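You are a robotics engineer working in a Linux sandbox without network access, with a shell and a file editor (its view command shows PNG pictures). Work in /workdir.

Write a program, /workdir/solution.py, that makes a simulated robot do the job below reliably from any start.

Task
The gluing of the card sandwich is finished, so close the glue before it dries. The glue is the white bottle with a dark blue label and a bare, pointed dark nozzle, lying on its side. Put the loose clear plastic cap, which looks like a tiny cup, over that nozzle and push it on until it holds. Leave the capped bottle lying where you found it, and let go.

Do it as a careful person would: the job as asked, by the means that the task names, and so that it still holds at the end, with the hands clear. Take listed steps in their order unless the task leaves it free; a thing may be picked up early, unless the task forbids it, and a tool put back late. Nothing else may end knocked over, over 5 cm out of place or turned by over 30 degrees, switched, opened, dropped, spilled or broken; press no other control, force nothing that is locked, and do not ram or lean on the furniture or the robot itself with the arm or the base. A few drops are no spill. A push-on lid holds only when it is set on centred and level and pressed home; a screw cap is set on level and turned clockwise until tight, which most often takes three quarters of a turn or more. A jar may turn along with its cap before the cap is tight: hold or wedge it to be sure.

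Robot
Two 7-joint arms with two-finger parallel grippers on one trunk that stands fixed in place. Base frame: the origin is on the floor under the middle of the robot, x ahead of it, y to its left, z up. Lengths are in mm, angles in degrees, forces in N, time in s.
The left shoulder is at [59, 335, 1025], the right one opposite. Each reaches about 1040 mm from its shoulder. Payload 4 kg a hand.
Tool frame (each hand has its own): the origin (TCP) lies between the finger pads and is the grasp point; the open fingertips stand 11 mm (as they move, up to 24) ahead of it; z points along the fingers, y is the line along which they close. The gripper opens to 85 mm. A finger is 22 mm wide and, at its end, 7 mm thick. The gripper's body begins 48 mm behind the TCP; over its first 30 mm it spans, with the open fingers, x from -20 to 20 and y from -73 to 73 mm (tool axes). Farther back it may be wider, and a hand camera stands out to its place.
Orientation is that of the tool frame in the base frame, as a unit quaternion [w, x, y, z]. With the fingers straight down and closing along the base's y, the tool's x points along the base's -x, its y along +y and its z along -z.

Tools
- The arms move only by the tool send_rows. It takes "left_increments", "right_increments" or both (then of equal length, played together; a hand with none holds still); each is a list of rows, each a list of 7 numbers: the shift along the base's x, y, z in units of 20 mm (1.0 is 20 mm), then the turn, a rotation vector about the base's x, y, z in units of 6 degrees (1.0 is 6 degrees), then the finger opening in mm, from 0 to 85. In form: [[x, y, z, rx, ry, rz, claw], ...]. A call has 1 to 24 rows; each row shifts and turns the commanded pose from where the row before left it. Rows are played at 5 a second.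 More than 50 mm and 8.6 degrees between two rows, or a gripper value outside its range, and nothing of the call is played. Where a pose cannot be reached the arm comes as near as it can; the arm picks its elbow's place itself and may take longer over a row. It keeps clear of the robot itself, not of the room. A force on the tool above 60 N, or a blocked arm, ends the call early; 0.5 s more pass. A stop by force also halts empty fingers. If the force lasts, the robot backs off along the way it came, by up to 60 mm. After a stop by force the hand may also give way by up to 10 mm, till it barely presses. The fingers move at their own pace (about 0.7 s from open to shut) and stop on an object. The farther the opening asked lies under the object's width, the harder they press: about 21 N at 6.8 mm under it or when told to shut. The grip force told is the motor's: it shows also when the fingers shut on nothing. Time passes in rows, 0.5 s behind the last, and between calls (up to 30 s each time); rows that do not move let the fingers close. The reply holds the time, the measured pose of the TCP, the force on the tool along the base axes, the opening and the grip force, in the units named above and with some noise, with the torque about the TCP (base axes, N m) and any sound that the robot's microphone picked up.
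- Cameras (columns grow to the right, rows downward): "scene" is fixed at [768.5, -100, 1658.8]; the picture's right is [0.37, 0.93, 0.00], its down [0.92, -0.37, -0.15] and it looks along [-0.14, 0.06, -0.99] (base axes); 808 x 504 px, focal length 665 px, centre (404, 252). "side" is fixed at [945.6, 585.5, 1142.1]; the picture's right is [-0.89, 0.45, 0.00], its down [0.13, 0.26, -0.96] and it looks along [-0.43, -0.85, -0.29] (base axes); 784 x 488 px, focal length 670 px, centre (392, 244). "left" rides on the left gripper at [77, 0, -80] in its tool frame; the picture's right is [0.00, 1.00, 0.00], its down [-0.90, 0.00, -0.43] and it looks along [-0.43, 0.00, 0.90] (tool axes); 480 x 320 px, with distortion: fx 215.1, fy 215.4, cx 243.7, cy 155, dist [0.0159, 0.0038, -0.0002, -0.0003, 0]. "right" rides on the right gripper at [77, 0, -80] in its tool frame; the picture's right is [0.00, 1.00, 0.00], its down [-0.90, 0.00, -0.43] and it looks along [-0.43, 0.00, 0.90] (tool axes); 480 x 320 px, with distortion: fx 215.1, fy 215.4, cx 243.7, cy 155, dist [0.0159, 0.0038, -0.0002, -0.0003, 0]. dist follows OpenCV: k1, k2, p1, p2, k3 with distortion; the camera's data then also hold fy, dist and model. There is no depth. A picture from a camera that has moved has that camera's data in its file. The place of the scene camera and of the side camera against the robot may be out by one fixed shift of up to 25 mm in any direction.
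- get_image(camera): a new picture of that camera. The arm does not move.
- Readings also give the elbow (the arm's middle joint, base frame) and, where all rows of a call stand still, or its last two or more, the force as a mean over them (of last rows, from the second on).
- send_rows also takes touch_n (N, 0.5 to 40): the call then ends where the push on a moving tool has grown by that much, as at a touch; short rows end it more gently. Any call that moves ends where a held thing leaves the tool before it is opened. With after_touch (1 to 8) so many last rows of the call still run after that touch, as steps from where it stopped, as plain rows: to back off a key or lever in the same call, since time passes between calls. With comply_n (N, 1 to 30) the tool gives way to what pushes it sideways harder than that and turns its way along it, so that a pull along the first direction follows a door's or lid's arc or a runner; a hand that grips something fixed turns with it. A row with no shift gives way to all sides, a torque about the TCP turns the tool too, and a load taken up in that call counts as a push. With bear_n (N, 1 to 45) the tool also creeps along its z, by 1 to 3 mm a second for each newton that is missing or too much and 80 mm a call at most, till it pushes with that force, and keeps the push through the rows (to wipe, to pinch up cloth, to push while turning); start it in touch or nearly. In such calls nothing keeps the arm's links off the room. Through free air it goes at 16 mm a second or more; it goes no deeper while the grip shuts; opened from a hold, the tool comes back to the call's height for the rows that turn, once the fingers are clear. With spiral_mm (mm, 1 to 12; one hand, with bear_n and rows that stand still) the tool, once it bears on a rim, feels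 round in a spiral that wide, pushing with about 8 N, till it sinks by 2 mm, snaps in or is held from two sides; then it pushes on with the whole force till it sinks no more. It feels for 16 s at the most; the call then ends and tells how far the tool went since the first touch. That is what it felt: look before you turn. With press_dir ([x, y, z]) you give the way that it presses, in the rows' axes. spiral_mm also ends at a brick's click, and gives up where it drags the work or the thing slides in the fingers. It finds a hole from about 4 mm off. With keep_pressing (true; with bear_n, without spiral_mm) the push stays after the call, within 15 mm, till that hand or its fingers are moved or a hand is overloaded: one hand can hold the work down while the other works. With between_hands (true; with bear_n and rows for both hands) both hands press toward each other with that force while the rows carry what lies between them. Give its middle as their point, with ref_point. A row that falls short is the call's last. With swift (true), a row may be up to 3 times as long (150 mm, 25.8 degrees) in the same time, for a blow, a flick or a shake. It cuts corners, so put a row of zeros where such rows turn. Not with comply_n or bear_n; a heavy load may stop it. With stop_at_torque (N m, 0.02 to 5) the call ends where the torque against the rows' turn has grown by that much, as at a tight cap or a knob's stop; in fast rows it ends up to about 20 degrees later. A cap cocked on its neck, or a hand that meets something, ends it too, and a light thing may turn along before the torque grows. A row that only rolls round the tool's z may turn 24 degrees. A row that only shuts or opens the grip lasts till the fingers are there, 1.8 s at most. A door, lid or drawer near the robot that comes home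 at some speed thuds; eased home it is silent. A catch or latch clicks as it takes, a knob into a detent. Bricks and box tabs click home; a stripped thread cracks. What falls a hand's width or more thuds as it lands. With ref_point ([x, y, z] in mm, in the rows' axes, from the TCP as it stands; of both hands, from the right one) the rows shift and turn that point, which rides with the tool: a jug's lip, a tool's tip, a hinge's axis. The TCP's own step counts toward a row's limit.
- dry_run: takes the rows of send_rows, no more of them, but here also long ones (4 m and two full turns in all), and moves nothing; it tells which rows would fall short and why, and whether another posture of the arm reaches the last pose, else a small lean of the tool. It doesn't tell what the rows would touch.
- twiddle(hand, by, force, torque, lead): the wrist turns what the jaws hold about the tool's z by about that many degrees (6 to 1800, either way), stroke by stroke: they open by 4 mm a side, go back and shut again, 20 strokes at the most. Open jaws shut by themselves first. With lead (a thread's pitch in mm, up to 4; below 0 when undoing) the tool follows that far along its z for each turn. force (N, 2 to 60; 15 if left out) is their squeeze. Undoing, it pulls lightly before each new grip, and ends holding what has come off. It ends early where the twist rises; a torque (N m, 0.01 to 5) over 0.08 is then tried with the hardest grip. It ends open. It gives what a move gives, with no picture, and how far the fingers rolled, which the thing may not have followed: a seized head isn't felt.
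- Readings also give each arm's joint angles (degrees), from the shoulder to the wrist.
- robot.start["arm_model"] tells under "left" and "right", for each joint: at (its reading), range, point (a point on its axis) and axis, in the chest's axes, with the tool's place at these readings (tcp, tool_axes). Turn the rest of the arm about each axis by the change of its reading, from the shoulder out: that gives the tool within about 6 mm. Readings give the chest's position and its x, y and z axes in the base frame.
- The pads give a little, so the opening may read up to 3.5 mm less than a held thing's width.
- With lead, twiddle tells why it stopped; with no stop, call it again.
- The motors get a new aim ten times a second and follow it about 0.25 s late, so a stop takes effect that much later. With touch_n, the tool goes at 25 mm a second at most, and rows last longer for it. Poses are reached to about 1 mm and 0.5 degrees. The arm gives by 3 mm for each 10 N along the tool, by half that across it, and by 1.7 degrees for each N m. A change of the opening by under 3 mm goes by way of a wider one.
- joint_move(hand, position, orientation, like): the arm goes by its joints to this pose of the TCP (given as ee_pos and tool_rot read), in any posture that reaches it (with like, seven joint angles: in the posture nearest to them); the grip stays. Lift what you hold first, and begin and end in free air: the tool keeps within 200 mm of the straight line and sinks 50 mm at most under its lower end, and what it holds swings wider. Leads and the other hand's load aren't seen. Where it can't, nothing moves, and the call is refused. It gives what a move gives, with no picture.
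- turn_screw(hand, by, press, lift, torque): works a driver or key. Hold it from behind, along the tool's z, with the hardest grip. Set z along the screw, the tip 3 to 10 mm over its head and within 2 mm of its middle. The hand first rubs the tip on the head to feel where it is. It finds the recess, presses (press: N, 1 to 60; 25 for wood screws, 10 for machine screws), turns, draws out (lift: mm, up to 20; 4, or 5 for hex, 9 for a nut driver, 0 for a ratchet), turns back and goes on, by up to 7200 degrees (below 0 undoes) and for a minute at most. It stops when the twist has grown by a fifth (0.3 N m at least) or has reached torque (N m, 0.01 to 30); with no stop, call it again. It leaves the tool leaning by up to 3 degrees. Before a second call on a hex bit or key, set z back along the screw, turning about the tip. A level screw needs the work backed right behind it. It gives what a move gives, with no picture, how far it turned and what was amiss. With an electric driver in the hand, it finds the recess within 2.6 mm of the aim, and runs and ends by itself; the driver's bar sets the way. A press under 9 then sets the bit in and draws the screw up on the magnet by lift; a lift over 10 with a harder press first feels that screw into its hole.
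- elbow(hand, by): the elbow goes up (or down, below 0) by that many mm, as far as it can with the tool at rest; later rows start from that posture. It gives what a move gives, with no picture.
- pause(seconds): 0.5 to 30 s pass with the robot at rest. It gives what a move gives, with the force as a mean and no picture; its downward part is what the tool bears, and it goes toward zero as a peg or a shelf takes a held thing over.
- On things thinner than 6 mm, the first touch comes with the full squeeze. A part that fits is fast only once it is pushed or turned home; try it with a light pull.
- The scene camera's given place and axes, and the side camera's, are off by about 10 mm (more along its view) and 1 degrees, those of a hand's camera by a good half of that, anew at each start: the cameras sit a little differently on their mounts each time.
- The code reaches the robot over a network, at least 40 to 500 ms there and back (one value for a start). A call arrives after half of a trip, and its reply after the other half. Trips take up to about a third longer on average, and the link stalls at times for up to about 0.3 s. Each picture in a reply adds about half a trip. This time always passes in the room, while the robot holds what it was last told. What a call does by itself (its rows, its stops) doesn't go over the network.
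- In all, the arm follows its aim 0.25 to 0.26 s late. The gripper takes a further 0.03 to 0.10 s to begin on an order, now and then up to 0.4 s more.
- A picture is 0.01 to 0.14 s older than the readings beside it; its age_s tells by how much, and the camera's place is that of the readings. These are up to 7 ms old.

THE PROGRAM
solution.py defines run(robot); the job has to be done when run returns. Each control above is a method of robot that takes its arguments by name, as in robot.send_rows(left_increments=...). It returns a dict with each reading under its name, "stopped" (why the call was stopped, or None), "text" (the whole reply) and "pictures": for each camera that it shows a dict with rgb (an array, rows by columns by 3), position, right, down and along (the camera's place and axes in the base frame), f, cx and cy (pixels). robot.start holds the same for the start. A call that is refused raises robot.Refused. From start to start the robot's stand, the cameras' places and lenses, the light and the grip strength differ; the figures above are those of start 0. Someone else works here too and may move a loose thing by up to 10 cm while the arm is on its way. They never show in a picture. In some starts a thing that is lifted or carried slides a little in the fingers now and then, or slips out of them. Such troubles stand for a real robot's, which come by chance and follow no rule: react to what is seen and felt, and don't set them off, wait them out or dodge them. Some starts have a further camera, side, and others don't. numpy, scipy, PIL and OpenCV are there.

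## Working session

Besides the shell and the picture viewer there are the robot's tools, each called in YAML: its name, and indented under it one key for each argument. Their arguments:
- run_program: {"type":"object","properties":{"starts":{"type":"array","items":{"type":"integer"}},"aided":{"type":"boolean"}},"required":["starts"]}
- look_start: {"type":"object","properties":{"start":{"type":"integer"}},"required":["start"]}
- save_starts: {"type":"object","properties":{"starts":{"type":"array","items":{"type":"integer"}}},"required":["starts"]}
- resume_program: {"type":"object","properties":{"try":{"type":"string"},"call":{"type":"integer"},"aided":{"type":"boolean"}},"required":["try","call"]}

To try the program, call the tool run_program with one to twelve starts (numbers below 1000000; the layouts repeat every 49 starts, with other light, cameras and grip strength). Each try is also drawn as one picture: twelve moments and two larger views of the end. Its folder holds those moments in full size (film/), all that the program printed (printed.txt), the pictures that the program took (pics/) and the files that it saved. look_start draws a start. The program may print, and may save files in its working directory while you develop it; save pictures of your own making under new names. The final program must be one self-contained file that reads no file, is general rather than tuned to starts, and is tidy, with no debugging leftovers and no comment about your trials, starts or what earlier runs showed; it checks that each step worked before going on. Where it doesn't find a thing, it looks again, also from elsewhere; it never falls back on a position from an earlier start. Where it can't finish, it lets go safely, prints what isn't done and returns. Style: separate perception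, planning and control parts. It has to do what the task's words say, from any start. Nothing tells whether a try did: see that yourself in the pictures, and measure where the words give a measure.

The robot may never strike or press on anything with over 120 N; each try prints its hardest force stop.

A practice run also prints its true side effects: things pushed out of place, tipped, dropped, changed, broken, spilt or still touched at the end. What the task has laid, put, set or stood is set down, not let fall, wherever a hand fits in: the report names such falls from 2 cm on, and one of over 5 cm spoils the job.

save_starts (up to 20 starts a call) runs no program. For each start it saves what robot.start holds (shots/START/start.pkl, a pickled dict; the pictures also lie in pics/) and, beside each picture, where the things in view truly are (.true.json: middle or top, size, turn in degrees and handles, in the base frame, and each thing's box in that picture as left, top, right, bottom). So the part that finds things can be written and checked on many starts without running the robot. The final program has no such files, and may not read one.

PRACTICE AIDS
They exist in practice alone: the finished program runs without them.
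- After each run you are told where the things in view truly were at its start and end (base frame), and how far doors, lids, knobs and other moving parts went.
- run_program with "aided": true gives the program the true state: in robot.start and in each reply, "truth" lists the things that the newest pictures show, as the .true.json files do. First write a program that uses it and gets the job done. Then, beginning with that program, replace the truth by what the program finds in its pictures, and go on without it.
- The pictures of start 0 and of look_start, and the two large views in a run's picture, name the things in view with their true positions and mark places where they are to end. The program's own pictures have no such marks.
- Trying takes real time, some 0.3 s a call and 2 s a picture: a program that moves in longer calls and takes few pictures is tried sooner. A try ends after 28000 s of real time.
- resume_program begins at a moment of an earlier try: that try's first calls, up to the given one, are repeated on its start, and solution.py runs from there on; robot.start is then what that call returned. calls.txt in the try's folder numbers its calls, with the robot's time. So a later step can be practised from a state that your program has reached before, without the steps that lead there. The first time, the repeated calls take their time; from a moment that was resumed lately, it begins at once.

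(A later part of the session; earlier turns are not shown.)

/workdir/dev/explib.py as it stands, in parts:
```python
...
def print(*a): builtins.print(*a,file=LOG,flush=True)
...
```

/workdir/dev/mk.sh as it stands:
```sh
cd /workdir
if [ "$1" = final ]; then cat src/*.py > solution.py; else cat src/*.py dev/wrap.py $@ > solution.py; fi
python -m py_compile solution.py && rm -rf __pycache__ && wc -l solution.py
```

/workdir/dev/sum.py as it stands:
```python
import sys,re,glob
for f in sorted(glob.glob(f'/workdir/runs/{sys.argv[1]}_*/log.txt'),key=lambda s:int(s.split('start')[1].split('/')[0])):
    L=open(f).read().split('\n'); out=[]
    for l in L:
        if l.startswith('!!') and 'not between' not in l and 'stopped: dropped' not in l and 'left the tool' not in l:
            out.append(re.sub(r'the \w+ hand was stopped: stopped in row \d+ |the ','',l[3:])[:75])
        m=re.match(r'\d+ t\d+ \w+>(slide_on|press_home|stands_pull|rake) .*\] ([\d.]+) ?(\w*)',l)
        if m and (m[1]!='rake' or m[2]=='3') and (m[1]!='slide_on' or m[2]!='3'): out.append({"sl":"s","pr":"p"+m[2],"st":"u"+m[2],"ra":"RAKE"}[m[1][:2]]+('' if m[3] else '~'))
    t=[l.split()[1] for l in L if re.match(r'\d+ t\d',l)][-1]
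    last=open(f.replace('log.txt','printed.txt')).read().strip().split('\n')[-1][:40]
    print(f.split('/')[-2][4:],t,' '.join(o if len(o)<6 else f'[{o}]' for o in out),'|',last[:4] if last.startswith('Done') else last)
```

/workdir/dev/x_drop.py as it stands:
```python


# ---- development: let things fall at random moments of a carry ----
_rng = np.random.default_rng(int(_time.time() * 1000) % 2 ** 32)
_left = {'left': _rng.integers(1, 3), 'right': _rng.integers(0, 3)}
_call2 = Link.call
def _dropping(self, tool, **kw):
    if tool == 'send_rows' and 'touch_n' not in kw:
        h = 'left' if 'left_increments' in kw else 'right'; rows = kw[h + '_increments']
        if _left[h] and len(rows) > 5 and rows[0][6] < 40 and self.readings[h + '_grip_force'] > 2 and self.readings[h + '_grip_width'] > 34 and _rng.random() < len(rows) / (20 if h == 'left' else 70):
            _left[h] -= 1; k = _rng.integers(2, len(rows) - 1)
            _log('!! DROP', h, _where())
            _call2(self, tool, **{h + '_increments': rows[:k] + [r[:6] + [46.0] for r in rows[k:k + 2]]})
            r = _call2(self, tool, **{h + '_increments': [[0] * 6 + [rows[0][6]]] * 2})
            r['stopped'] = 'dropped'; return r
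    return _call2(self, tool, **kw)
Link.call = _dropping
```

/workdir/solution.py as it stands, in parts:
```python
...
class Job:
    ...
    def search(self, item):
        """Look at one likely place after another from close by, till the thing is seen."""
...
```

```bash
cd /workdir && python dev/sum.py 040; for s in 0 3 4; do grep -E 'press_home|stands_pull' runs/040_start$s/log.txt | cut -c1-210; echo; done; cat src/b_perc.py
```

```text
start0 t221 s p13 u3 | Done
start3 t148 s p13 p18 u3 | Done
start4 t197 s s p13 p18 u3 | Done
91 t171 join>press_home R n3 (794.9 -155.5 814.7) F(0.4 0.0 -2.3) ask33.6 w39.1 g13.6 og19.8 j[47, -5, 54, -99]    
92 t172 join>press_home R n3 (795.0 -155.5 814.2) F(-0.5 -0.1 -2.1) ask30.3 w39.1 g20.6 og19.9 j[47, -5, 54, -99]    
93 t175 join>press_home R n12 (796.7 -139.3 816.5) F(3.0 0.0 -1.9) ask30.3 w39.1 g20.3 og19.6 j[45, -5, 55, -102] 13 stopped in row 10 (right hand): the force on the tool changed by as much as was asked; the co
94 t177 join>stands_pull L n24 (794.4 -48.6 817.1) F(-1.3 0.2 0.1) ask32.0 w39.6 g19.5 og20.4 j[70, 96, -11, -166] 3 stopped in row 6 (left hand): the force on the tool changed by as much as was asked; the comm

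59 t101 join>press_home R n3 (807.0 -99.2 814.9) F(-1.0 -0.6 -1.8) ask34.0 w39.0 g24.7 og36.7 j[44, 152, -54, 97]    
60 t104 join>press_home R n12 (802.0 -87.9 816.4) F(1.3 0.0 -1.5) ask34.0 w39.0 g24.7 og36.8 j[44, 152, -55, 95] 13 stopped in row 9 (right hand): the force on the tool changed by as much as was asked; the comm
61 t106 join>press_home R n15 (798.3 -74.6 818.0) F(0.7 -0.1 -1.6) ask34.0 w39.0 g24.5 og36.7 j[43, 152, -55, 92] 18 stopped in row 10 (right hand): the force on the tool changed by as much as was asked; the co
62 t108 join>stands_pull L n24 (774.1 2.9 812.1) F(-0.3 -0.8 -0.7) ask32.0 w39.8 g37.1 og24.5 j[89, 27, -28, -135] 3 stopped in row 3 (left hand): the force on the tool changed by as much as was asked; the comm

96 t151 join>press_home R n3 (748.6 -107.7 814.5) F(0.0 1.1 0.4) ask34.4 w38.6 g18.6 og31.9 j[57, 131, -60, 103]    
97 t153 join>press_home R n12 (747.4 -95.7 816.0) F(0.8 -0.5 0.6) ask34.4 w38.6 g18.3 og31.6 j[56, 132, -60, 100] 13 stopped in row 9 (right hand): the force on the tool changed by as much as was asked; the com
98 t156 join>press_home R n15 (745.7 -77.3 818.8) F(-0.3 1.1 -0.1) ask34.4 w39.3 g18.4 og32.6 j[52, 133, -62, 95] 18 stopped in row 12 (right hand): the force on the tool changed by as much as was asked; the co
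99 t157 join>stands_pull L n24 (734.9 8.6 814.1) F(-1.1 -1.0 -0.8) ask32.0 w40.0 g32.5 og18.1 j[91, 45, -20, -131] 3 stopped in row 5 (left hand): the force on the tool changed by as much as was asked; the comm

# =============================================================================
# Perception: outlines of known shapes are matched to the edges in a picture
# =============================================================================

# An edge of a round thing runs from (place along the axis, radius) `start` to `end`:
#   side: both flanks    band: the near arc of a circle on the wall
#   ring: a full circle  end, inner: the arcs of an end face on and within the silhouette
# `shade` is 1 where the inside (of a band: the side ahead) is darker, -1 where it is
# lighter, and 0 where it may be either.
Edge = namedtuple("Edge", "kind start end points shade")
Shape = namedtuple("Shape", "name radius half_length edges contrast")
Outline = namedtuple("Outline", "pixel normal weight shade")
Sighting = namedtuple("Sighting", "body score")

BOTTLE = Shape("bottle", 19.5, 69.5, (
    Edge("side", (-65.0, 18.8), (27.0, 18.8), 9, 0),
    Edge("side", (32.0, 17.9), (49.0, 17.5), 5, 1),
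    Edge("side", (56.0, 3.5), (68.0, 1.7), 4, 1),
    Edge("end", (50.4, 16.9), None, 16, 1),
    Edge("end", (-68.5, 18.6), None, 8, 0),
    Edge("band", (30.2, 18.5), None, 8, 1),
    Edge("band", (22.7, 19.3), None, 6, -1),
    Edge("band", (-59.2, 19.3), None, 6, 1)), 0.02)
HELD_BOTTLE = BOTTLE._replace(edges=tuple(      # from close by, the base tells most
    edge._replace(points=points)
    for edge, points in zip(BOTTLE.edges, (12, 3, 0, 10, 20, 5, 5, 14)) if points))
CAP = Shape("cap", 20.5, 19.5, (
    Edge("side", (-15.5, 18.9), (18.0, 20.6), 9, 1),
    Edge("side", (-11.0, 16.0), (15.0, 17.4), 5, -1),
    Edge("end", (19.5, 20.1), None, 12, 1),
    Edge("inner", (19.5, 19.6), None, 10, -1),
    Edge("end", (-18.0, 18.5), None, 12, 1),
    Edge("inner", (-18.0, 17.8), None, 10, 0),
    Edge("ring", (-17.5, 5.4), None, 10, 0)), 0.005)
# What the hand camera sees when it looks through the cap that it holds.
CAP_TOP = CAP._replace(edges=(Edge("ring", (-18.5, 18.3), None, 24, 1),
                              Edge("ring", (-18.0, 5.6), None, 24, 0)))
CAP_INSIDE = CAP._replace(edges=CAP_TOP.edges + (Edge("ring", (19.5, 19.4), None, 40, -1),))
COLLAR = BOTTLE._replace(edges=(Edge("ring", (50.0, 17.5), None, 32, 1),))
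CAP_LYING = unit(bearing(np.arange(0.0, 360, 15)) + 0.05 * UP)     # its axis, as it tapers
REST_HEIGHT = 19.5      # of the centre of either thing over the table
SHOULDER = 53.0         # from the bottle's centre to the front of its collar
SEAT_DEPTH = 19.5       # how far the mouth of a cap pressed home has passed that front

LENS_PLACE = np.array([77.0, 0.0, -80.0])
LENS_AXES = np.array([[0, -0.9028, -0.43], [1, 0, 0], [0, -0.43, 0.9028]])
# The silhouette of a wide open finger pad, as its hand's camera sees it (tool frame).
PAD_EDGES = np.array([[[11.0, 49.0, 1.0], [11.0, 49.0, 7.0]],
                      [[10.0, 48.0, 9.5], [10.0, 43.0, 9.5]],
                      [[7.0, 42.3, 11.0], [-6.0, 42.3, 11.0]],
                      [[-10.2, 42.3, 5.0], [-10.2, 42.3, -22.0]]])


def unshaded(shape):
    """The shape as it shows against a background that may be lighter or darker."""
    return shape._replace(edges=tuple(edge._replace(shade=0) for edge in shape.edges))


class View:
    """A picture with its camera; `mount` corrects the camera's place and axes."""

    def __init__(self, picture, mount=np.zeros(6), opening=None):
        self.focal = np.array([picture["f"], picture.get("fy", picture["f"])])
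        self.middle = np.array([picture["cx"], picture["cy"]], float)
        self.told = Pose(np.array(picture["position"], float),
                         frame(unit(picture["right"]), unit(picture["down"])))
        self.eye = self.told.pos + self.told.rot @ mount[:3]
        self.axes = self.told.rot @ turn(mount[3:])
        grey = np.asarray(picture["rgb"], np.float32) @ np.float32([0.35, 0.5, 0.15])
        if picture.get("dist") is not None:
            matrix = np.vstack([np.c_[np.diag(self.focal), self.middle], [0, 0, 1]])
            maps = cv2.initUndistortRectifyMap(matrix, np.array(picture["dist"], float), None,
                                               matrix, grey.shape[::-1], cv2.CV_32FC1)
            grey = cv2.remap(grey, *maps, cv2.INTER_CUBIC, borderMode=cv2.BORDER_REPLICATE)
        self.light = np.log(np.maximum(grey, 0) + 0.3 * np.percentile(grey, 80))
        self.set_detail(self.blurred(0.7) - self.blurred(4.0))
        self.clear = np.pad(np.ones(np.subtract(grey.shape, 10), np.float32), 5)
        if opening is not None:
            self._hide_fingers(opening)

    def set_detail(self, detail):
        self.detail = np.float32(detail)
        self.gradient = np.dstack([cv2.Scharr(self.detail, -1, 1, 0),
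                                   cv2.Scharr(self.detail, -1, 0, 1)]) / 32

    @property
    def tool(self):
        """The pose of the hand that carries this camera."""
        rot = self.told.rot @ LENS_AXES.T
        return Pose(self.told.pos - rot @ LENS_PLACE, rot)

    def blurred(self, sigma):
        return cv2.GaussianBlur(self.light, (0, 0), sigma)

    def project(self, points):
        local = (points - self.eye) @ self.axes
        return local[..., :2] / np.maximum(local[..., 2:], 1e-3) * self.focal + self.middle

    def on_plane(self, pixels, height):
        """Where the pixels' rays meet a level plane; far off for those that do not."""
        rays = (pixels - self.middle) / self.focal @ self.axes.T[:2] + self.axes[:, 2]
        return self.eye + rays * (height - self.eye[2]) / np.minimum(rays[..., 2:], -0.05)

    def _hide_fingers(self, opening):
        gap, tip, tool = opening / 2, fingertip_reach(opening), self.tool
        parts = [((-11, 11), (gap - 0.5, gap + 8), (tip - 38, tip + 1)),
                 ((-8, 8), (gap + 5, gap + 14), (tip - 38, tip - 6)),
                 ((-19, 19), (gap + 2, gap + 32), (tip - 70, tip - 37)),
                 ((-20, 20), (0, 22), (-60, -47))]
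        for side, part in itertools.product((-1, 1), parts):
            corners = np.array(list(itertools.product(*part))) * [1, side, 1]
            pixels = self.project(tool.pos + corners @ tool.rot.T)
            cv2.fillConvexPoly(self.clear, cv2.convexHull(np.int32(np.round(pixels))), 0)


def portions(array):
    """An array in pieces that are small enough for OpenCV and for memory."""
    return [array[first:first + 2000] for first in range(0, len(array), 2000)]


def sample(image, pixels):
    """The image's values at an array of pixels; zero outside it."""
    flat = np.float32(np.clip(pixels, -9, 9999)).reshape(len(pixels), -1, 2)
    values = [cv2.remap(image, rows, None, cv2.INTER_LINEAR) for rows in portions(flat)]
    return np.concatenate(values).reshape(pixels.shape[:-1] + image.shape[2:])


def table_from(other, view, table):
    """The detail of the table top in another view, laid over this one; masked where hidden."""
    pixels = np.dstack(np.meshgrid(*map(np.arange, view.clear.shape[::-1])))
    source = np.float32(other.project(view.on_plane(pixels, table)))
    for _ in range(2):
        gain = 500 * view.clear * sample(other.clear, source)
        flow = cv2.calcOpticalFlowFarneback(gain * view.detail, gain * sample(other.detail, source),
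                                            None, 0.5, 1, 51, 3, 5, 1.1, 0)
        source = sample(source, pixels + flow)
    return np.ma.array(cv2.remap(other.detail, source, None, cv2.INTER_CUBIC),
                       mask=sample(other.clear, source) < 1)


def unpatterned(view, others, table):
    """A view without the flat patterns that other views show too, and that hide clear plastic."""
    pattern = np.ma.median(np.ma.stack([table_from(other, view, table) for other in others]), 0)
    plain = copy.copy(view)
    plain.set_detail(view.detail - pattern.filled(0))
    plain.clear = view.clear * ~np.ma.getmaskarray(pattern)
    return plain


def draw(view, points, tangents, inward, weight, shade):
    """Project edge points given in the camera's axes; the normals point inward."""
    flat = points[..., :2] / np.maximum(points[..., 2:], 1e-3)
    along = unit(tangents[..., :2] - flat * tangents[..., 2:])
    normal = along[..., ::-1] * [-1, 1]
    side = np.sum(normal * (inward[..., :2] - flat * inward[..., 2:]), axis=-1, keepdims=True)
    return Outline(flat * view.focal + view.middle, np.where(side < 0, -normal, normal),
                   weight, shade)


def edge_samples(edge, count, eye_along, eye_off):
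    """Points of an edge as (place along the axis, radius, angle from the eye, shown)."""
    (place, radius), steps = edge.start, (np.arange(count) + 0.5) / count
    if edge.kind == "side":
        slope = (edge.end[1] - radius) / (edge.end[0] - place)
        flank = (radius + slope * (eye_along - place)) / eye_off
        run = np.tile(steps, 2) * (edge.end[0] - place)
        angles = np.arccos(np.clip(flank, -1, 1)) * np.repeat([1, -1], count)
        return place + run, radius + slope * run, angles, np.abs(flank) < 0.5
    flank = np.arccos(np.minimum(radius / eye_off, 1))
    near_arc = 0.85 * flank * (2 * steps - 1)
    if edge.kind == "band":
        return place, radius, near_arc, eye_off > radius + 0.3 * np.abs(eye_along - place)
    far_arc = np.pi + (np.pi - 1.15 * flank) * (2 * steps - 1)
    faced, opened = eye_along / place > 1, np.abs(eye_along - place) * radius > 2.5 * eye_off
    if edge.kind == "end":
        return place, radius, np.where(faced, far_arc, near_arc), True
    if edge.kind == "inner":
        return place, radius, np.where(faced, near_arc, far_arc), opened
    return place, radius, 2 * np.pi * steps, opened


def outline(view, shape, bodies, density=1):
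    """The outlines of a shape for a Body whose fields are arrays of poses."""
    centre = (np.atleast_2d(bodies.centre) - view.eye) @ view.axes
    axis = np.atleast_2d(bodies.axis) @ view.axes
    to_eye = across(-centre, axis)
    eye_along = -np.sum(centre * axis, axis=-1, keepdims=True)
    eye_off = np.maximum(norm(to_eye), 1e-6)[:, None]
    centre, axis, first = centre[:, None], axis[:, None], unit(to_eye)[:, None]
    second = np.cross(axis, first)
    parts = []
    for edge in shape.edges:
        samples = edge_samples(edge, edge.points * density, eye_along, eye_off)
        place, radius, angles, shown, _ = (
            a[..., None] for a in np.broadcast_arrays(*samples, eye_off))
        radial = np.cos(angles) * first + np.sin(angles) * second
        around = np.cos(angles) * second - np.sin(angles) * first
        parts.append(draw(view, centre + place * axis + radius * radial,
                          axis if edge.kind == "side" else around,
                          axis if edge.kind == "band" else -radial,
                          shown[..., 0], np.full(shown.shape[:2], edge.shade)))
    lines = Outline(*(np.concatenate(field, axis=1) for field in zip(*parts)))
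    return lines._replace(weight=lines.weight * sample(view.clear, lines.pixel))


def agreement(view, lines, contrast):
    """For each outline, how well the picture's edges follow it: about 0 (not) to 1."""
    gradient = sample(view.gradient, lines.pixel)
    darkening = -np.sum(gradient * lines.normal, axis=-1)
    energy = np.sum(gradient ** 2, axis=-1)
    votes = (2 * darkening ** 2 - energy) / (energy + contrast ** 2)
    votes = np.where(darkening * lines.shade < 0, np.minimum(votes, 0), votes)
    shown = np.maximum(lines.weight.sum(axis=1), 0.6 * lines.weight.shape[1])
    return np.sum(np.maximum(votes, -0.5) * lines.weight, axis=1) / shown


def edge_offsets(view, lines, contrast, reach):
    """How far along its normal each point of one outline is from an edge, and how surely."""
    pixel, normal, weight, shade = (field[0] for field in lines)
    steps = np.arange(-reach, reach + 0.01, 0.5)
    grid = (pixel[:, None, None] + steps[:, None, None] * normal[:, None, None]
            + np.array([[-1], [0], [1]]) * (normal[:, ::-1] * [-1, 1])[:, None, None])
    gradient = sample(view.gradient, grid).mean(axis=2)
    darkening = -np.sum(gradient * normal[:, None], axis=-1)
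    strength = np.where(shade[:, None] == 0, np.abs(darkening),
                        np.maximum(darkening * shade[:, None], 0))
    rows = np.arange(len(pixel))
    best = 1 + np.argmax((strength * np.exp(-0.5 * (steps / reach) ** 2))[:, 1:-1], axis=1)
    near = np.abs(np.arange(len(steps)) - best[:, None]) <= 3
    crest = near * np.maximum(strength - 0.6 * strength[rows, best][:, None], 0) + 1e-12
    sure = strength[rows, best] ** 2 / (np.sum(gradient[rows, best] ** 2, -1) + contrast ** 2)
    return crest @ steps / crest.sum(axis=1), weight * sure ** 2


def fit_outline(views, lines_for, start, spread, contrast):
    """Robust least squares of outline parameters that are expected within `spread` of 0."""
    values, spread = np.array(start, float), np.asarray(spread, float)
    nudges = np.vstack([np.zeros(len(values)), 0.01 * np.eye(len(values))])
    for reach, tolerance in ((4, 2.0), (3, 1.2), (2.5, 0.8), (2, 0.6), (2, 0.5), (2, 0.5)):
        matrix, pull = np.diag(spread ** -2.0), -values / spread ** 2
        for view in views:
            lines = lines_for(view, values + nudges)
            offsets, weight = edge_offsets(view, lines, contrast, reach)
            slopes = np.sum((lines.pixel[1:] - lines.pixel[0]) * lines.normal[0], -1) / 0.01
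            weight = weight / (1 + (offsets / tolerance) ** 2)
            matrix += slopes * weight @ slopes.T
            pull += slopes @ (weight * offsets)
        values += np.linalg.solve(matrix, pull)
    return values


def grid_of(*ranges):
    return np.stack(np.meshgrid(*ranges, indexing="ij"), axis=-1).reshape(-1, len(ranges))


def span(limit, step):
    return step * np.arange(-(limit // step), limit // step + 1)


def finger_outline(view, mounts):
    """The outlines of the open finger pads for an array of camera mounts."""
    starts, ends = np.concatenate([PAD_EDGES, PAD_EDGES * [1, -1, 1]]).transpose(1, 0, 2)
    tangents = np.repeat(ends - starts, 6, axis=0)
    points = np.linspace(starts, ends, 6, axis=1).reshape(-1, 3)
    inward = np.sign(points[:, 1:2]) * [0, 45, 0] + [0, 0, -8] - points
    axes = LENS_AXES @ turn(mounts[:, 3:])
    eyes = LENS_PLACE + mounts[:, None, :3] @ LENS_AXES.T
    ones = np.ones((len(mounts), len(points)))
    return draw(view, (points - eyes) @ axes, tangents @ axes, inward @ axes, ones, ones)


def find_mount(views):
    """How a hand camera sits on its mount, from pictures of its wide open fingers."""
    shifts = grid_of(span(16, 1), span(16, 1), span(16, 2), [0], [0], [0])
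    scores = sum(agreement(view, finger_outline(view, shifts), 0.1) for view in views)
    return fit_outline(views, finger_outline, shifts[np.argmax(scores)],
                       [6, 6, 6, 0.3, 0.3, 0.3], 0.05)


def find_table(first, second):
    """The height at which two views of the table top agree best, and how well they do."""
    between = (first.eye + second.eye) / 2
    plane = grid_of(np.arange(0, 600, 4), span(400, 4), [0]).reshape(150, -1, 3) + level(between)
    details = [view.blurred(1.5) - view.blurred(6.0) for view in (first, second)]

    def match(height):
        pixels = [view.project(plane + height * UP) for view in (first, second)]
        both = sample(first.clear, pixels[0]) * sample(second.clear, pixels[1])
        a, b = (sample(detail, at) * both for detail, at in zip(details, pixels))
        return np.sum(a * b) / (np.sqrt(np.sum(a * a) * np.sum(b * b)) + 1.0)

    rough = max(between[2] - np.arange(150, 650, 6), key=match)
    height = max(rough + span(6, 1), key=match)
    return height, match(height)


def scores_of(views, shape, bodies, density=1):
    """For each of many poses, its mean agreement with some views."""
    return np.concatenate([
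        np.mean([agreement(view, outline(view, shape, Body(*some), density), shape.contrast)
                 for view in views], axis=0) for some in zip(*map(portions, bodies))])


def fit_body(views, shape, guess, axes, spread, starts, pivot=0.0):
    """Fit a pose near a guess, and score it.

    The six parameters shift the point `pivot` of the axis (mm) and bend the axis
    (degrees) along the columns of `axes`. The fit begins at the best row of `starts`.
    """
    def bodies(values):
        axis = unit(guess.axis + np.radians(values[..., 3:]) @ axes.T)
        return Body(guess.centre + values[..., :3] @ axes.T + pivot * (guess.axis - axis), axis)

    def lines_for(view, values):
        return outline(view, shape, bodies(values), density=3)

    start = starts[np.argmax(scores_of(views, shape, bodies(starts)))]
    values = fit_outline(views, lines_for, start, spread, shape.contrast)
    return Sighting(bodies(values), scores_of(views, shape, bodies(values[None]), density=3)[0])


def resting_guesses(view, shape, table):
    """Poses on the table that the picture gives some reason to try."""
    if shape is BOTTLE:         # a dark patch may be the top of the collar
        darkness = view.blurred(12.0) - view.blurred(2.0)
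        likely = (darkness > 0.08) & (view.blurred(2.0) < np.percentile(view.light, 70) - 0.35)
        axes, ahead, above = bearing(np.arange(0.0, 360, 6)), 40.0, 14.0
    else:                       # faint detail may be the middle of the cap
        likely = cv2.GaussianBlur(norm(view.gradient), (0, 0), 4.0) > 0.4 * shape.contrast
        likely &= cv2.GaussianBlur(np.abs(view.detail), (0, 0), 2.0) < 0.1
        axes, ahead, above = np.vstack([-UP, UP, CAP_LYING]), 0.0, 0.0
    pixels = np.argwhere(likely & (view.clear > 0))[:, ::-1]
    places = view.on_plane(pixels, table + REST_HEIGHT + above) - above * UP
    places[:, :2] = 4 * np.round(places[:, :2] / 4)
    places = np.unique(np.round(places, 1), axis=0)
    return Body((places[:, None] - ahead * axes).reshape(-1, 3), np.tile(axes, (len(places), 1)))


def clutter(views, shape, centres):
    """What to take off the scores at places with edges all round, which may match by chance."""
    busy, shown = 0, 1e-6
    for view in views:
        sight = unit(centres - view.eye)[:, None]
        ring = unit(across(bearing(np.arange(0.0, 360, 9)) @ view.axes.T, sight))
        pixels = view.project(centres[:, None] + (shape.half_length + 13) * ring)
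        energy, clear = np.sum(sample(view.gradient, pixels) ** 2, -1), sample(view.clear, pixels)
        busy += np.sum(clear * energy / (energy + (2 * shape.contrast) ** 2), axis=1)
        shown += np.sum(clear, axis=1)
    return 0.4 * busy / shown


def fit_resting(views, shape, guess):
    """Fit the pose of a thing that lies or stands on the table."""
    lying = abs(guess.axis[2]) < 0.5
    axes = frame(unit(level(guess.axis)), np.cross(UP, guess.axis)) if lying else np.eye(3)
    starts = grid_of(span(3, 1), span(3, 1), span(3, 3), [0], span(6 * lying, 2), [0])
    spread = [9, 9, 1, 0.01, 9 if lying else 0.01, 0.01]
    body, score = fit_body(views, shape, guess, axes, spread, starts)
    return Sighting(body, score - clutter(views, shape, body.centre[None])[0])


def find_resting(views, shape, table, around, radius):
    """Sightings of a thing on the table near a place, in all of some views; the best first."""
    guesses = resting_guesses(views[0], shape, table)
    near = norm(level(guesses.centre - around)) < radius
    if not near.any():
        return []
    centres, axes = guesses.centre[near], guesses.axis[near]
    places, which = np.unique(centres, axis=0, return_inverse=True)
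    scores = scores_of(views, shape, Body(centres, axes))
    if shape is not BOTTLE:
        scores -= clutter(views, shape, places)[which.ravel()]
    found = []
    for _ in range(14):
        best = np.argmax(scores)
        found.append(fit_resting(views, shape, Body(centres[best], axes[best])))
        scores[(norm(centres - centres[best]) < 10) & (axes @ axes[best] > 0.6)] = -1
    return sorted(found, key=lambda sighting: -sighting.score)


def has_rival(sightings):
    """Whether a sighting nearly as good as the first has the thing another way round."""
    return any(angle(other.body.axis, sightings[0].body.axis) > 40
               and other.score > sightings[0].score - 0.08 for other in sightings)


def best_places(sightings):
    ranked = sorted(sightings, key=lambda sighting: -sighting.score)
    return [sighting.body.centre for sighting in ranked[:6]]


def find_changes(view, earlier, table, around, radius):
    """Sightings of small things that lie where an earlier view from the same pose had none."""
    def size(detail):
        return np.sqrt(cv2.GaussianBlur(cv2.GaussianBlur(detail, (0, 0), 1.0) ** 2, (0, 0), 3.0))

    new = unpatterned(view, [earlier], table)
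    change = (np.minimum(size(new.detail * new.clear), size(view.detail))
              / (0.1 * size(view.detail - new.detail) + 0.01))
    ring = cv2.circle(np.zeros((53, 53), np.float32), (26, 26), 24, 1, 4)
    lone = (change - 2.5 * cv2.filter2D(change, -1, ring / ring.sum())) * cv2.erode(
        new.clear, np.ones((21, 21)))
    peaks = np.argwhere((lone == cv2.dilate(lone, np.ones((31, 31)))) & (lone > 1.2))
    places = view.on_plane(peaks[:, ::-1], table + REST_HEIGHT)
    return [Sighting(Body(place, UP), score) for place, score in zip(places, lone[tuple(peaks.T)])
            if norm(level(place - around)) < radius]


def find_held_cap(view, guess):
    """The cap between this camera's fingers, where it may have slid or swivelled."""
    axes = frame(guess.axis, view.tool.rot[:, 1])
    shifts = grid_of(span(28, 4), span(4, 0.8), span(20, 0.8), [0], [0], [0])
    top, _ = fit_body([view], CAP_TOP, guess, axes, [20, 5, 20, 0.01, 0.01, 0.01], shifts)
    bends = grid_of([0], [0], [0], [0], span(7, 1), span(25, 1))
    return fit_body([view], CAP_INSIDE, top, axes, [5, 2, 2, 0.01, 3, 15], bends, -CAP.half_length)


def track_held_cap(view, cap):
    """A measured cap, seen against clutter; if its top has moved, it has slid along its axis."""
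    axes, shape = frame(cap.axis, view.tool.rot[:, 1]), unshaded(CAP_TOP)
    same = fit_body([view], shape, cap, axes, [0.5, 0.3, 0.3, 0.01, 0.01, 0.01], np.zeros((1, 6)))
    shifts = grid_of(span(12, 3), span(1, 1), span(6, 0.6), [0], [0], [0])
    top, score = fit_body([view], shape, cap, axes, [9, 2, 9, 0.01, 0.01, 0.01], shifts)
    along, _, sunk = (top.centre - cap.centre) @ axes
    if score < same.score + 0.06 or (abs(along) < 3.8 and abs(sunk) < 1):
        return Sighting(cap, same.score)
    return Sighting(Body(cap.centre + along * cap.axis, unit(axes @ [CAP.half_length, 0, -sunk])),
                    score)


def find_held_bottle(view, guess):
    """The bottle between this camera's fingers, where it may have slid, sunk or swivelled."""
    axes = frame(guess.axis, view.tool.rot[:, 1])
    pads = (view.tool.pos - guess.centre) @ guess.axis
    fits = [fit_body([view], HELD_BOTTLE, guess, axes, [20, 0.3, 3, 0.01, 0.3, 2],
                     grid_of(span(30, 1.5), span(1, 1), [sunk], [0], [0], span(20, 2)), pads)
            for sunk in span(12, 3)]
    return max(fits, key=lambda sighting: sighting.score)


def find_collar(view, guess):
    """The bottle seen from the front; its axis is taken as known."""
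    starts = grid_of(span(16, 4), span(14, 1), span(14, 1), [0], [0], [0])
    spread = [3, 9, 9, 0.01, 0.01, 0.01]
    return fit_body([view], COLLAR, guess, frame(guess.axis, UP), spread, starts)
```

```bash
cd /workdir && sh dev/mk.sh dev/x_drop.py
```

```text
1671 solution.py
```

run_program:
  starts: [1,2,3,9,5,15]
  aided: true

```text
start 1: the program ran to its end; ended at 223 s after 99 calls; force stops 0; side effects: none; picture: runs/041_start1/film.png
truly, at the start (base frame, mm): glue bottle middle [741.0, -213.0, 779.0], turned 155.0 degrees; clear glue cap middle [770.0, 100.0, 779.0], turned -90.0 degrees
truly, at the end (base frame, mm): glue bottle middle [740.0, -212.0, 780.0], turned 157.0 degrees; clear glue cap middle [719.0, -261.0, 781.0], turned 156.0 degrees
truly, parts that move: inner tile bottom flap turns from 180 (shut) to 0 (open) degrees: 12.1 at the start, 12.1 to 12.1 on the way, 12.1 at the end; inner tile right flap turns from 180 (shut) to 0 (open) degrees: 28.1 at the start, 28.1 to 28.1 on the way, 28.1 at the end; outer tile bottom flap turns from 180 (shut) to 0 (open) degrees: 10.1 at the start, 10.1 to 10.1 on the way, 10.1 at the end; inner tile left flap turns from 180 (shut) to 0 (open) degrees: 16.1 at the start, 16.1 to 16.1 on the way, 16.1 at the end; outer tile right flap turns from 180 (shut) to 0 (open) degrees: 14.1 at the start, 14.1 to 14.1 on the way, 14.1 at the end; outer tile left flap turns from 180 (shut) to 0 (open) degrees: 9.1 at the start, 9.1 to 9.1 on the way, 9.1 at the end; inner tile top flap turns from 180 (shut) to 0 (open) degrees: 34.1 at the start, 34.1 to 34.1 on the way, 34.1 at the end; outer tile top flap turns from 180 (shut) to 0 (open) degrees: 30.1 at the start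, 30.1 to 30.1 on the way, 30.1 at the end
Trouble: the left hand was stopped: dropped.
Trouble: the cap is not between the fingers.
Done: the glue is closed and lies where it was found.

start 2: the program ran to its end; ended at 321 s after 214 calls; force stops 0; side effects: none; picture: runs/041_start2/film.png
truly, at the start (base frame, mm): glue bottle middle [791.0, -113.0, 779.0], turned 155.0 degrees; clear glue cap middle [820.0, 200.0, 779.0], turned -90.0 degrees
truly, at the end (base frame, mm): glue bottle middle [794.0, -115.0, 780.0], turned -25.0 degrees; clear glue cap middle [772.0, -164.0, 781.0], turned 155.0 degrees
truly, parts that move: inner tile bottom flap turns from 180 (shut) to 0 (open) degrees: 12.1 at the start, 12.1 to 12.1 on the way, 12.1 at the end; inner tile right flap turns from 180 (shut) to 0 (open) degrees: 28.1 at the start, 28.1 to 28.1 on the way, 28.1 at the end; outer tile bottom flap turns from 180 (shut) to 0 (open) degrees: 10.1 at the start, 10.1 to 10.1 on the way, 10.1 at the end; inner tile left flap turns from 180 (shut) to 0 (open) degrees: 16.1 at the start, 16.1 to 16.1 on the way, 16.1 at the end; outer tile right flap turns from 180 (shut) to 0 (open) degrees: 14.1 at the start, 14.1 to 14.1 on the way, 14.1 at the end; inner tile top flap turns from 180 (shut) to 0 (open) degrees: 34.1 at the start, 34.1 to 34.1 on the way, 34.1 at the end
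Trouble: the cap is not between the fingers.
Trouble: the cap is not between the fingers.
Trouble: the bottle is not between the fingers.
Done: the glue is closed and lies where it was found.

start 3: the program ran to its end; ended at 252 s after 185 calls; force stops 0; side effects: none; picture: runs/041_start3/film.png
truly, at the start (base frame, mm): glue bottle middle [841.0, -163.0, 779.0], turned 155.0 degrees; clear glue cap middle [870.0, 150.0, 779.0], turned -90.0 degrees
truly, at the end (base frame, mm): glue bottle middle [842.0, -164.0, 780.0], turned -23.0 degrees; clear glue cap middle [822.0, -213.0, 781.0], turned 160.0 degrees
truly, parts that move: inner tile bottom flap turns from 180 (shut) to 0 (open) degrees: 12.1 at the start, 12.1 to 12.1 on the way, 12.1 at the end; inner tile right flap turns from 180 (shut) to 0 (open) degrees: 28.1 at the start, 28.1 to 28.1 on the way, 28.1 at the end; outer tile bottom flap turns from 180 (shut) to 0 (open) degrees: 10.1 at the start, 10.1 to 10.1 on the way, 10.1 at the end; inner tile left flap turns from 180 (shut) to 0 (open) degrees: 16.1 at the start, 16.1 to 16.1 on the way, 16.1 at the end; outer tile right flap turns from 180 (shut) to 0 (open) degrees: 14.1 at the start, 14.1 to 14.1 on the way, 14.1 at the end; outer tile left flap turns from 180 (shut) to 0 (open) degrees: 9.1 at the start, 9.1 to 9.1 on the way, 9.1 at the end; inner tile top flap turns from 180 (shut) to 0 (open) degrees: 34.1 at the start, 34.1 to 34.1 on the way, 34.1 at the end; outer tile top flap turns from 180 (shut) to 0 (open) degrees: 30.1 at the start, 30.1 to 30.1 on the way, 30.1 at the end
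Trouble: the cap is not between the fingers.
Trouble: the cap is not between the fingers.
Trouble: the bottle is not between the fingers.
Done: the glue is closed and lies where it was found.

start 9: the program ran to its end; ended at 284 s after 221 calls; force stops 0; side effects: none; picture: runs/041_start9/film.png
truly, at the start (base frame, mm): glue bottle middle [841.0, -163.0, 779.0], turned 155.0 degrees; clear glue cap middle [870.0, 150.0, 779.0], turned -90.0 degrees
truly, at the end (base frame, mm): glue bottle middle [843.0, -164.0, 780.0], turned 156.0 degrees; clear glue cap middle [821.0, -213.0, 781.0], turned 158.0 degrees
truly, parts that move: inner tile bottom flap turns from 180 (shut) to 0 (open) degrees: 12.1 at the start, 12.1 to 12.1 on the way, 12.1 at the end; inner tile right flap turns from 180 (shut) to 0 (open) degrees: 28.1 at the start, 28.1 to 28.1 on the way, 28.1 at the end; outer tile bottom flap turns from 180 (shut) to 0 (open) degrees: 10.1 at the start, 10.1 to 10.1 on the way, 10.1 at the end; inner tile left flap turns from 180 (shut) to 0 (open) degrees: 16.1 at the start, 16.1 to 16.1 on the way, 16.1 at the end; outer tile right flap turns from 180 (shut) to 0 (open) degrees: 14.1 at the start, 14.1 to 14.1 on the way, 14.1 at the end; outer tile left flap turns from 180 (shut) to 0 (open) degrees: 9.1 at the start, 9.1 to 9.1 on the way, 9.1 at the end; inner tile top flap turns from 180 (shut) to 0 (open) degrees: 34.1 at the start, 34.1 to 34.1 on the way, 34.1 at the end
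Trouble: the cap is not between the fingers.
Trouble: the left hand was stopped: dropped.
Trouble: the cap is not between the fingers.
Trouble: the cap sat badly between the fingers.
Trouble: the cap is not between the fingers.
Trouble: the cap has slid between the fingers.
Done: the glue is closed and lies where it was found.

start 5: the program ran to its end; ended at 273 s after 163 calls; force stops 0; side effects: none; picture: runs/041_start5/film.png
truly, at the start (base frame, mm): glue bottle middle [791.0, -163.0, 779.0], turned 155.0 degrees; clear glue cap middle [820.0, 150.0, 779.0], turned -90.0 degrees
truly, at the end (base frame, mm): glue bottle middle [797.0, -165.0, 780.0], turned -25.0 degrees; clear glue cap middle [774.0, -213.0, 781.0], turned 154.0 degrees
truly, parts that move: inner tile bottom flap turns from 180 (shut) to 0 (open) degrees: 12.1 at the start, 12.1 to 12.1 on the way, 12.1 at the end; inner tile right flap turns from 180 (shut) to 0 (open) degrees: 28.1 at the start, 28.1 to 28.1 on the way, 28.1 at the end; outer tile bottom flap turns from 180 (shut) to 0 (open) degrees: 10.1 at the start, 10.1 to 10.1 on the way, 10.1 at the end; inner tile left flap turns from 180 (shut) to 0 (open) degrees: 16.1 at the start, 16.1 to 16.1 on the way, 16.1 at the end; outer tile right flap turns from 180 (shut) to 0 (open) degrees: 14.1 at the start, 14.1 to 14.1 on the way, 14.1 at the end; outer tile left flap turns from 180 (shut) to 0 (open) degrees: 9.1 at the start, 9.1 to 9.1 on the way, 9.1 at the end; inner tile top flap turns from 180 (shut) to 0 (open) degrees: 34.1 at the start, 34.1 to 34.1 on the way, 34.1 at the end
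Trouble: the cap is not between the fingers.
Trouble: the bottle is not between the fingers.
Trouble: the bottle is not between the fingers.
Done: the glue is closed and lies where it was found.

start 15: the program ran to its end; ended at 200 s after 128 calls; force stops 0; side effects: none; picture: runs/041_start15/film.png
truly, at the start (base frame, mm): glue bottle middle [841.0, -163.0, 779.0], turned 155.0 degrees; clear glue cap middle [870.0, 150.0, 779.0], turned -90.0 degrees
truly, at the end (base frame, mm): glue bottle middle [847.0, -164.0, 780.0], turned 155.0 degrees; clear glue cap middle [825.0, -212.0, 781.0], turned 155.0 degrees
truly, parts that move: inner tile bottom flap turns from 180 (shut) to 0 (open) degrees: 12.1 at the start, 12.1 to 12.1 on the way, 12.1 at the end; inner tile right flap turns from 180 (shut) to 0 (open) degrees: 28.1 at the start, 28.1 to 28.1 on the way, 28.1 at the end; outer tile bottom flap turns from 180 (shut) to 0 (open) degrees: 10.1 at the start, 10.1 to 10.1 on the way, 10.1 at the end; inner tile left flap turns from 180 (shut) to 0 (open) degrees: 16.1 at the start, 16.1 to 16.1 on the way, 16.1 at the end; outer tile right flap turns from 180 (shut) to 0 (open) degrees: 14.1 at the start, 14.1 to 14.1 on the way, 14.1 at the end; outer tile left flap turns from 180 (shut) to 0 (open) degrees: 9.1 at the start, 9.1 to 9.1 on the way, 9.1 at the end; inner tile top flap turns from 180 (shut) to 0 (open) degrees: 34.1 at the start, 34.1 to 34.1 on the way, 34.1 at the end
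Trouble: the cap is not between the fingers.
Done: the glue is closed and lies where it was found.
```

```bash
cd /workdir && sh dev/mk.sh final && awk 'length>100' solution.py; python -m pyflakes solution.py 2>&1 | head; python - <<'E'
import ast,re,collections
src=open('solution.py').read(); t=ast.parse(src)
names=set()
for n in ast.walk(t):
    if isinstance(n,(ast.FunctionDef,ast.ClassDef)): names.add(n.name)
for n in t.body:
    if isinstance(n,ast.Assign):
        for x in ast.walk(n.targets[0]):
            if isinstance(x,ast.Name): names.add(x.id)
c=collections.Counter(re.findall(r'\w+',src))
print('unused:',[n for n in names if c[n]<2])
print([l for l in src.split('\n') if re.search(r'truth|open\(|trial|earlier run|debug|pickle|sleep',l)])
E
cp solution.py v/solution_042.py; rm -rf v/src_042; cp -r src v/src_042
```

```text
1578 solution.py
python3.13: No module named pyflakes
unused: []
[]
```

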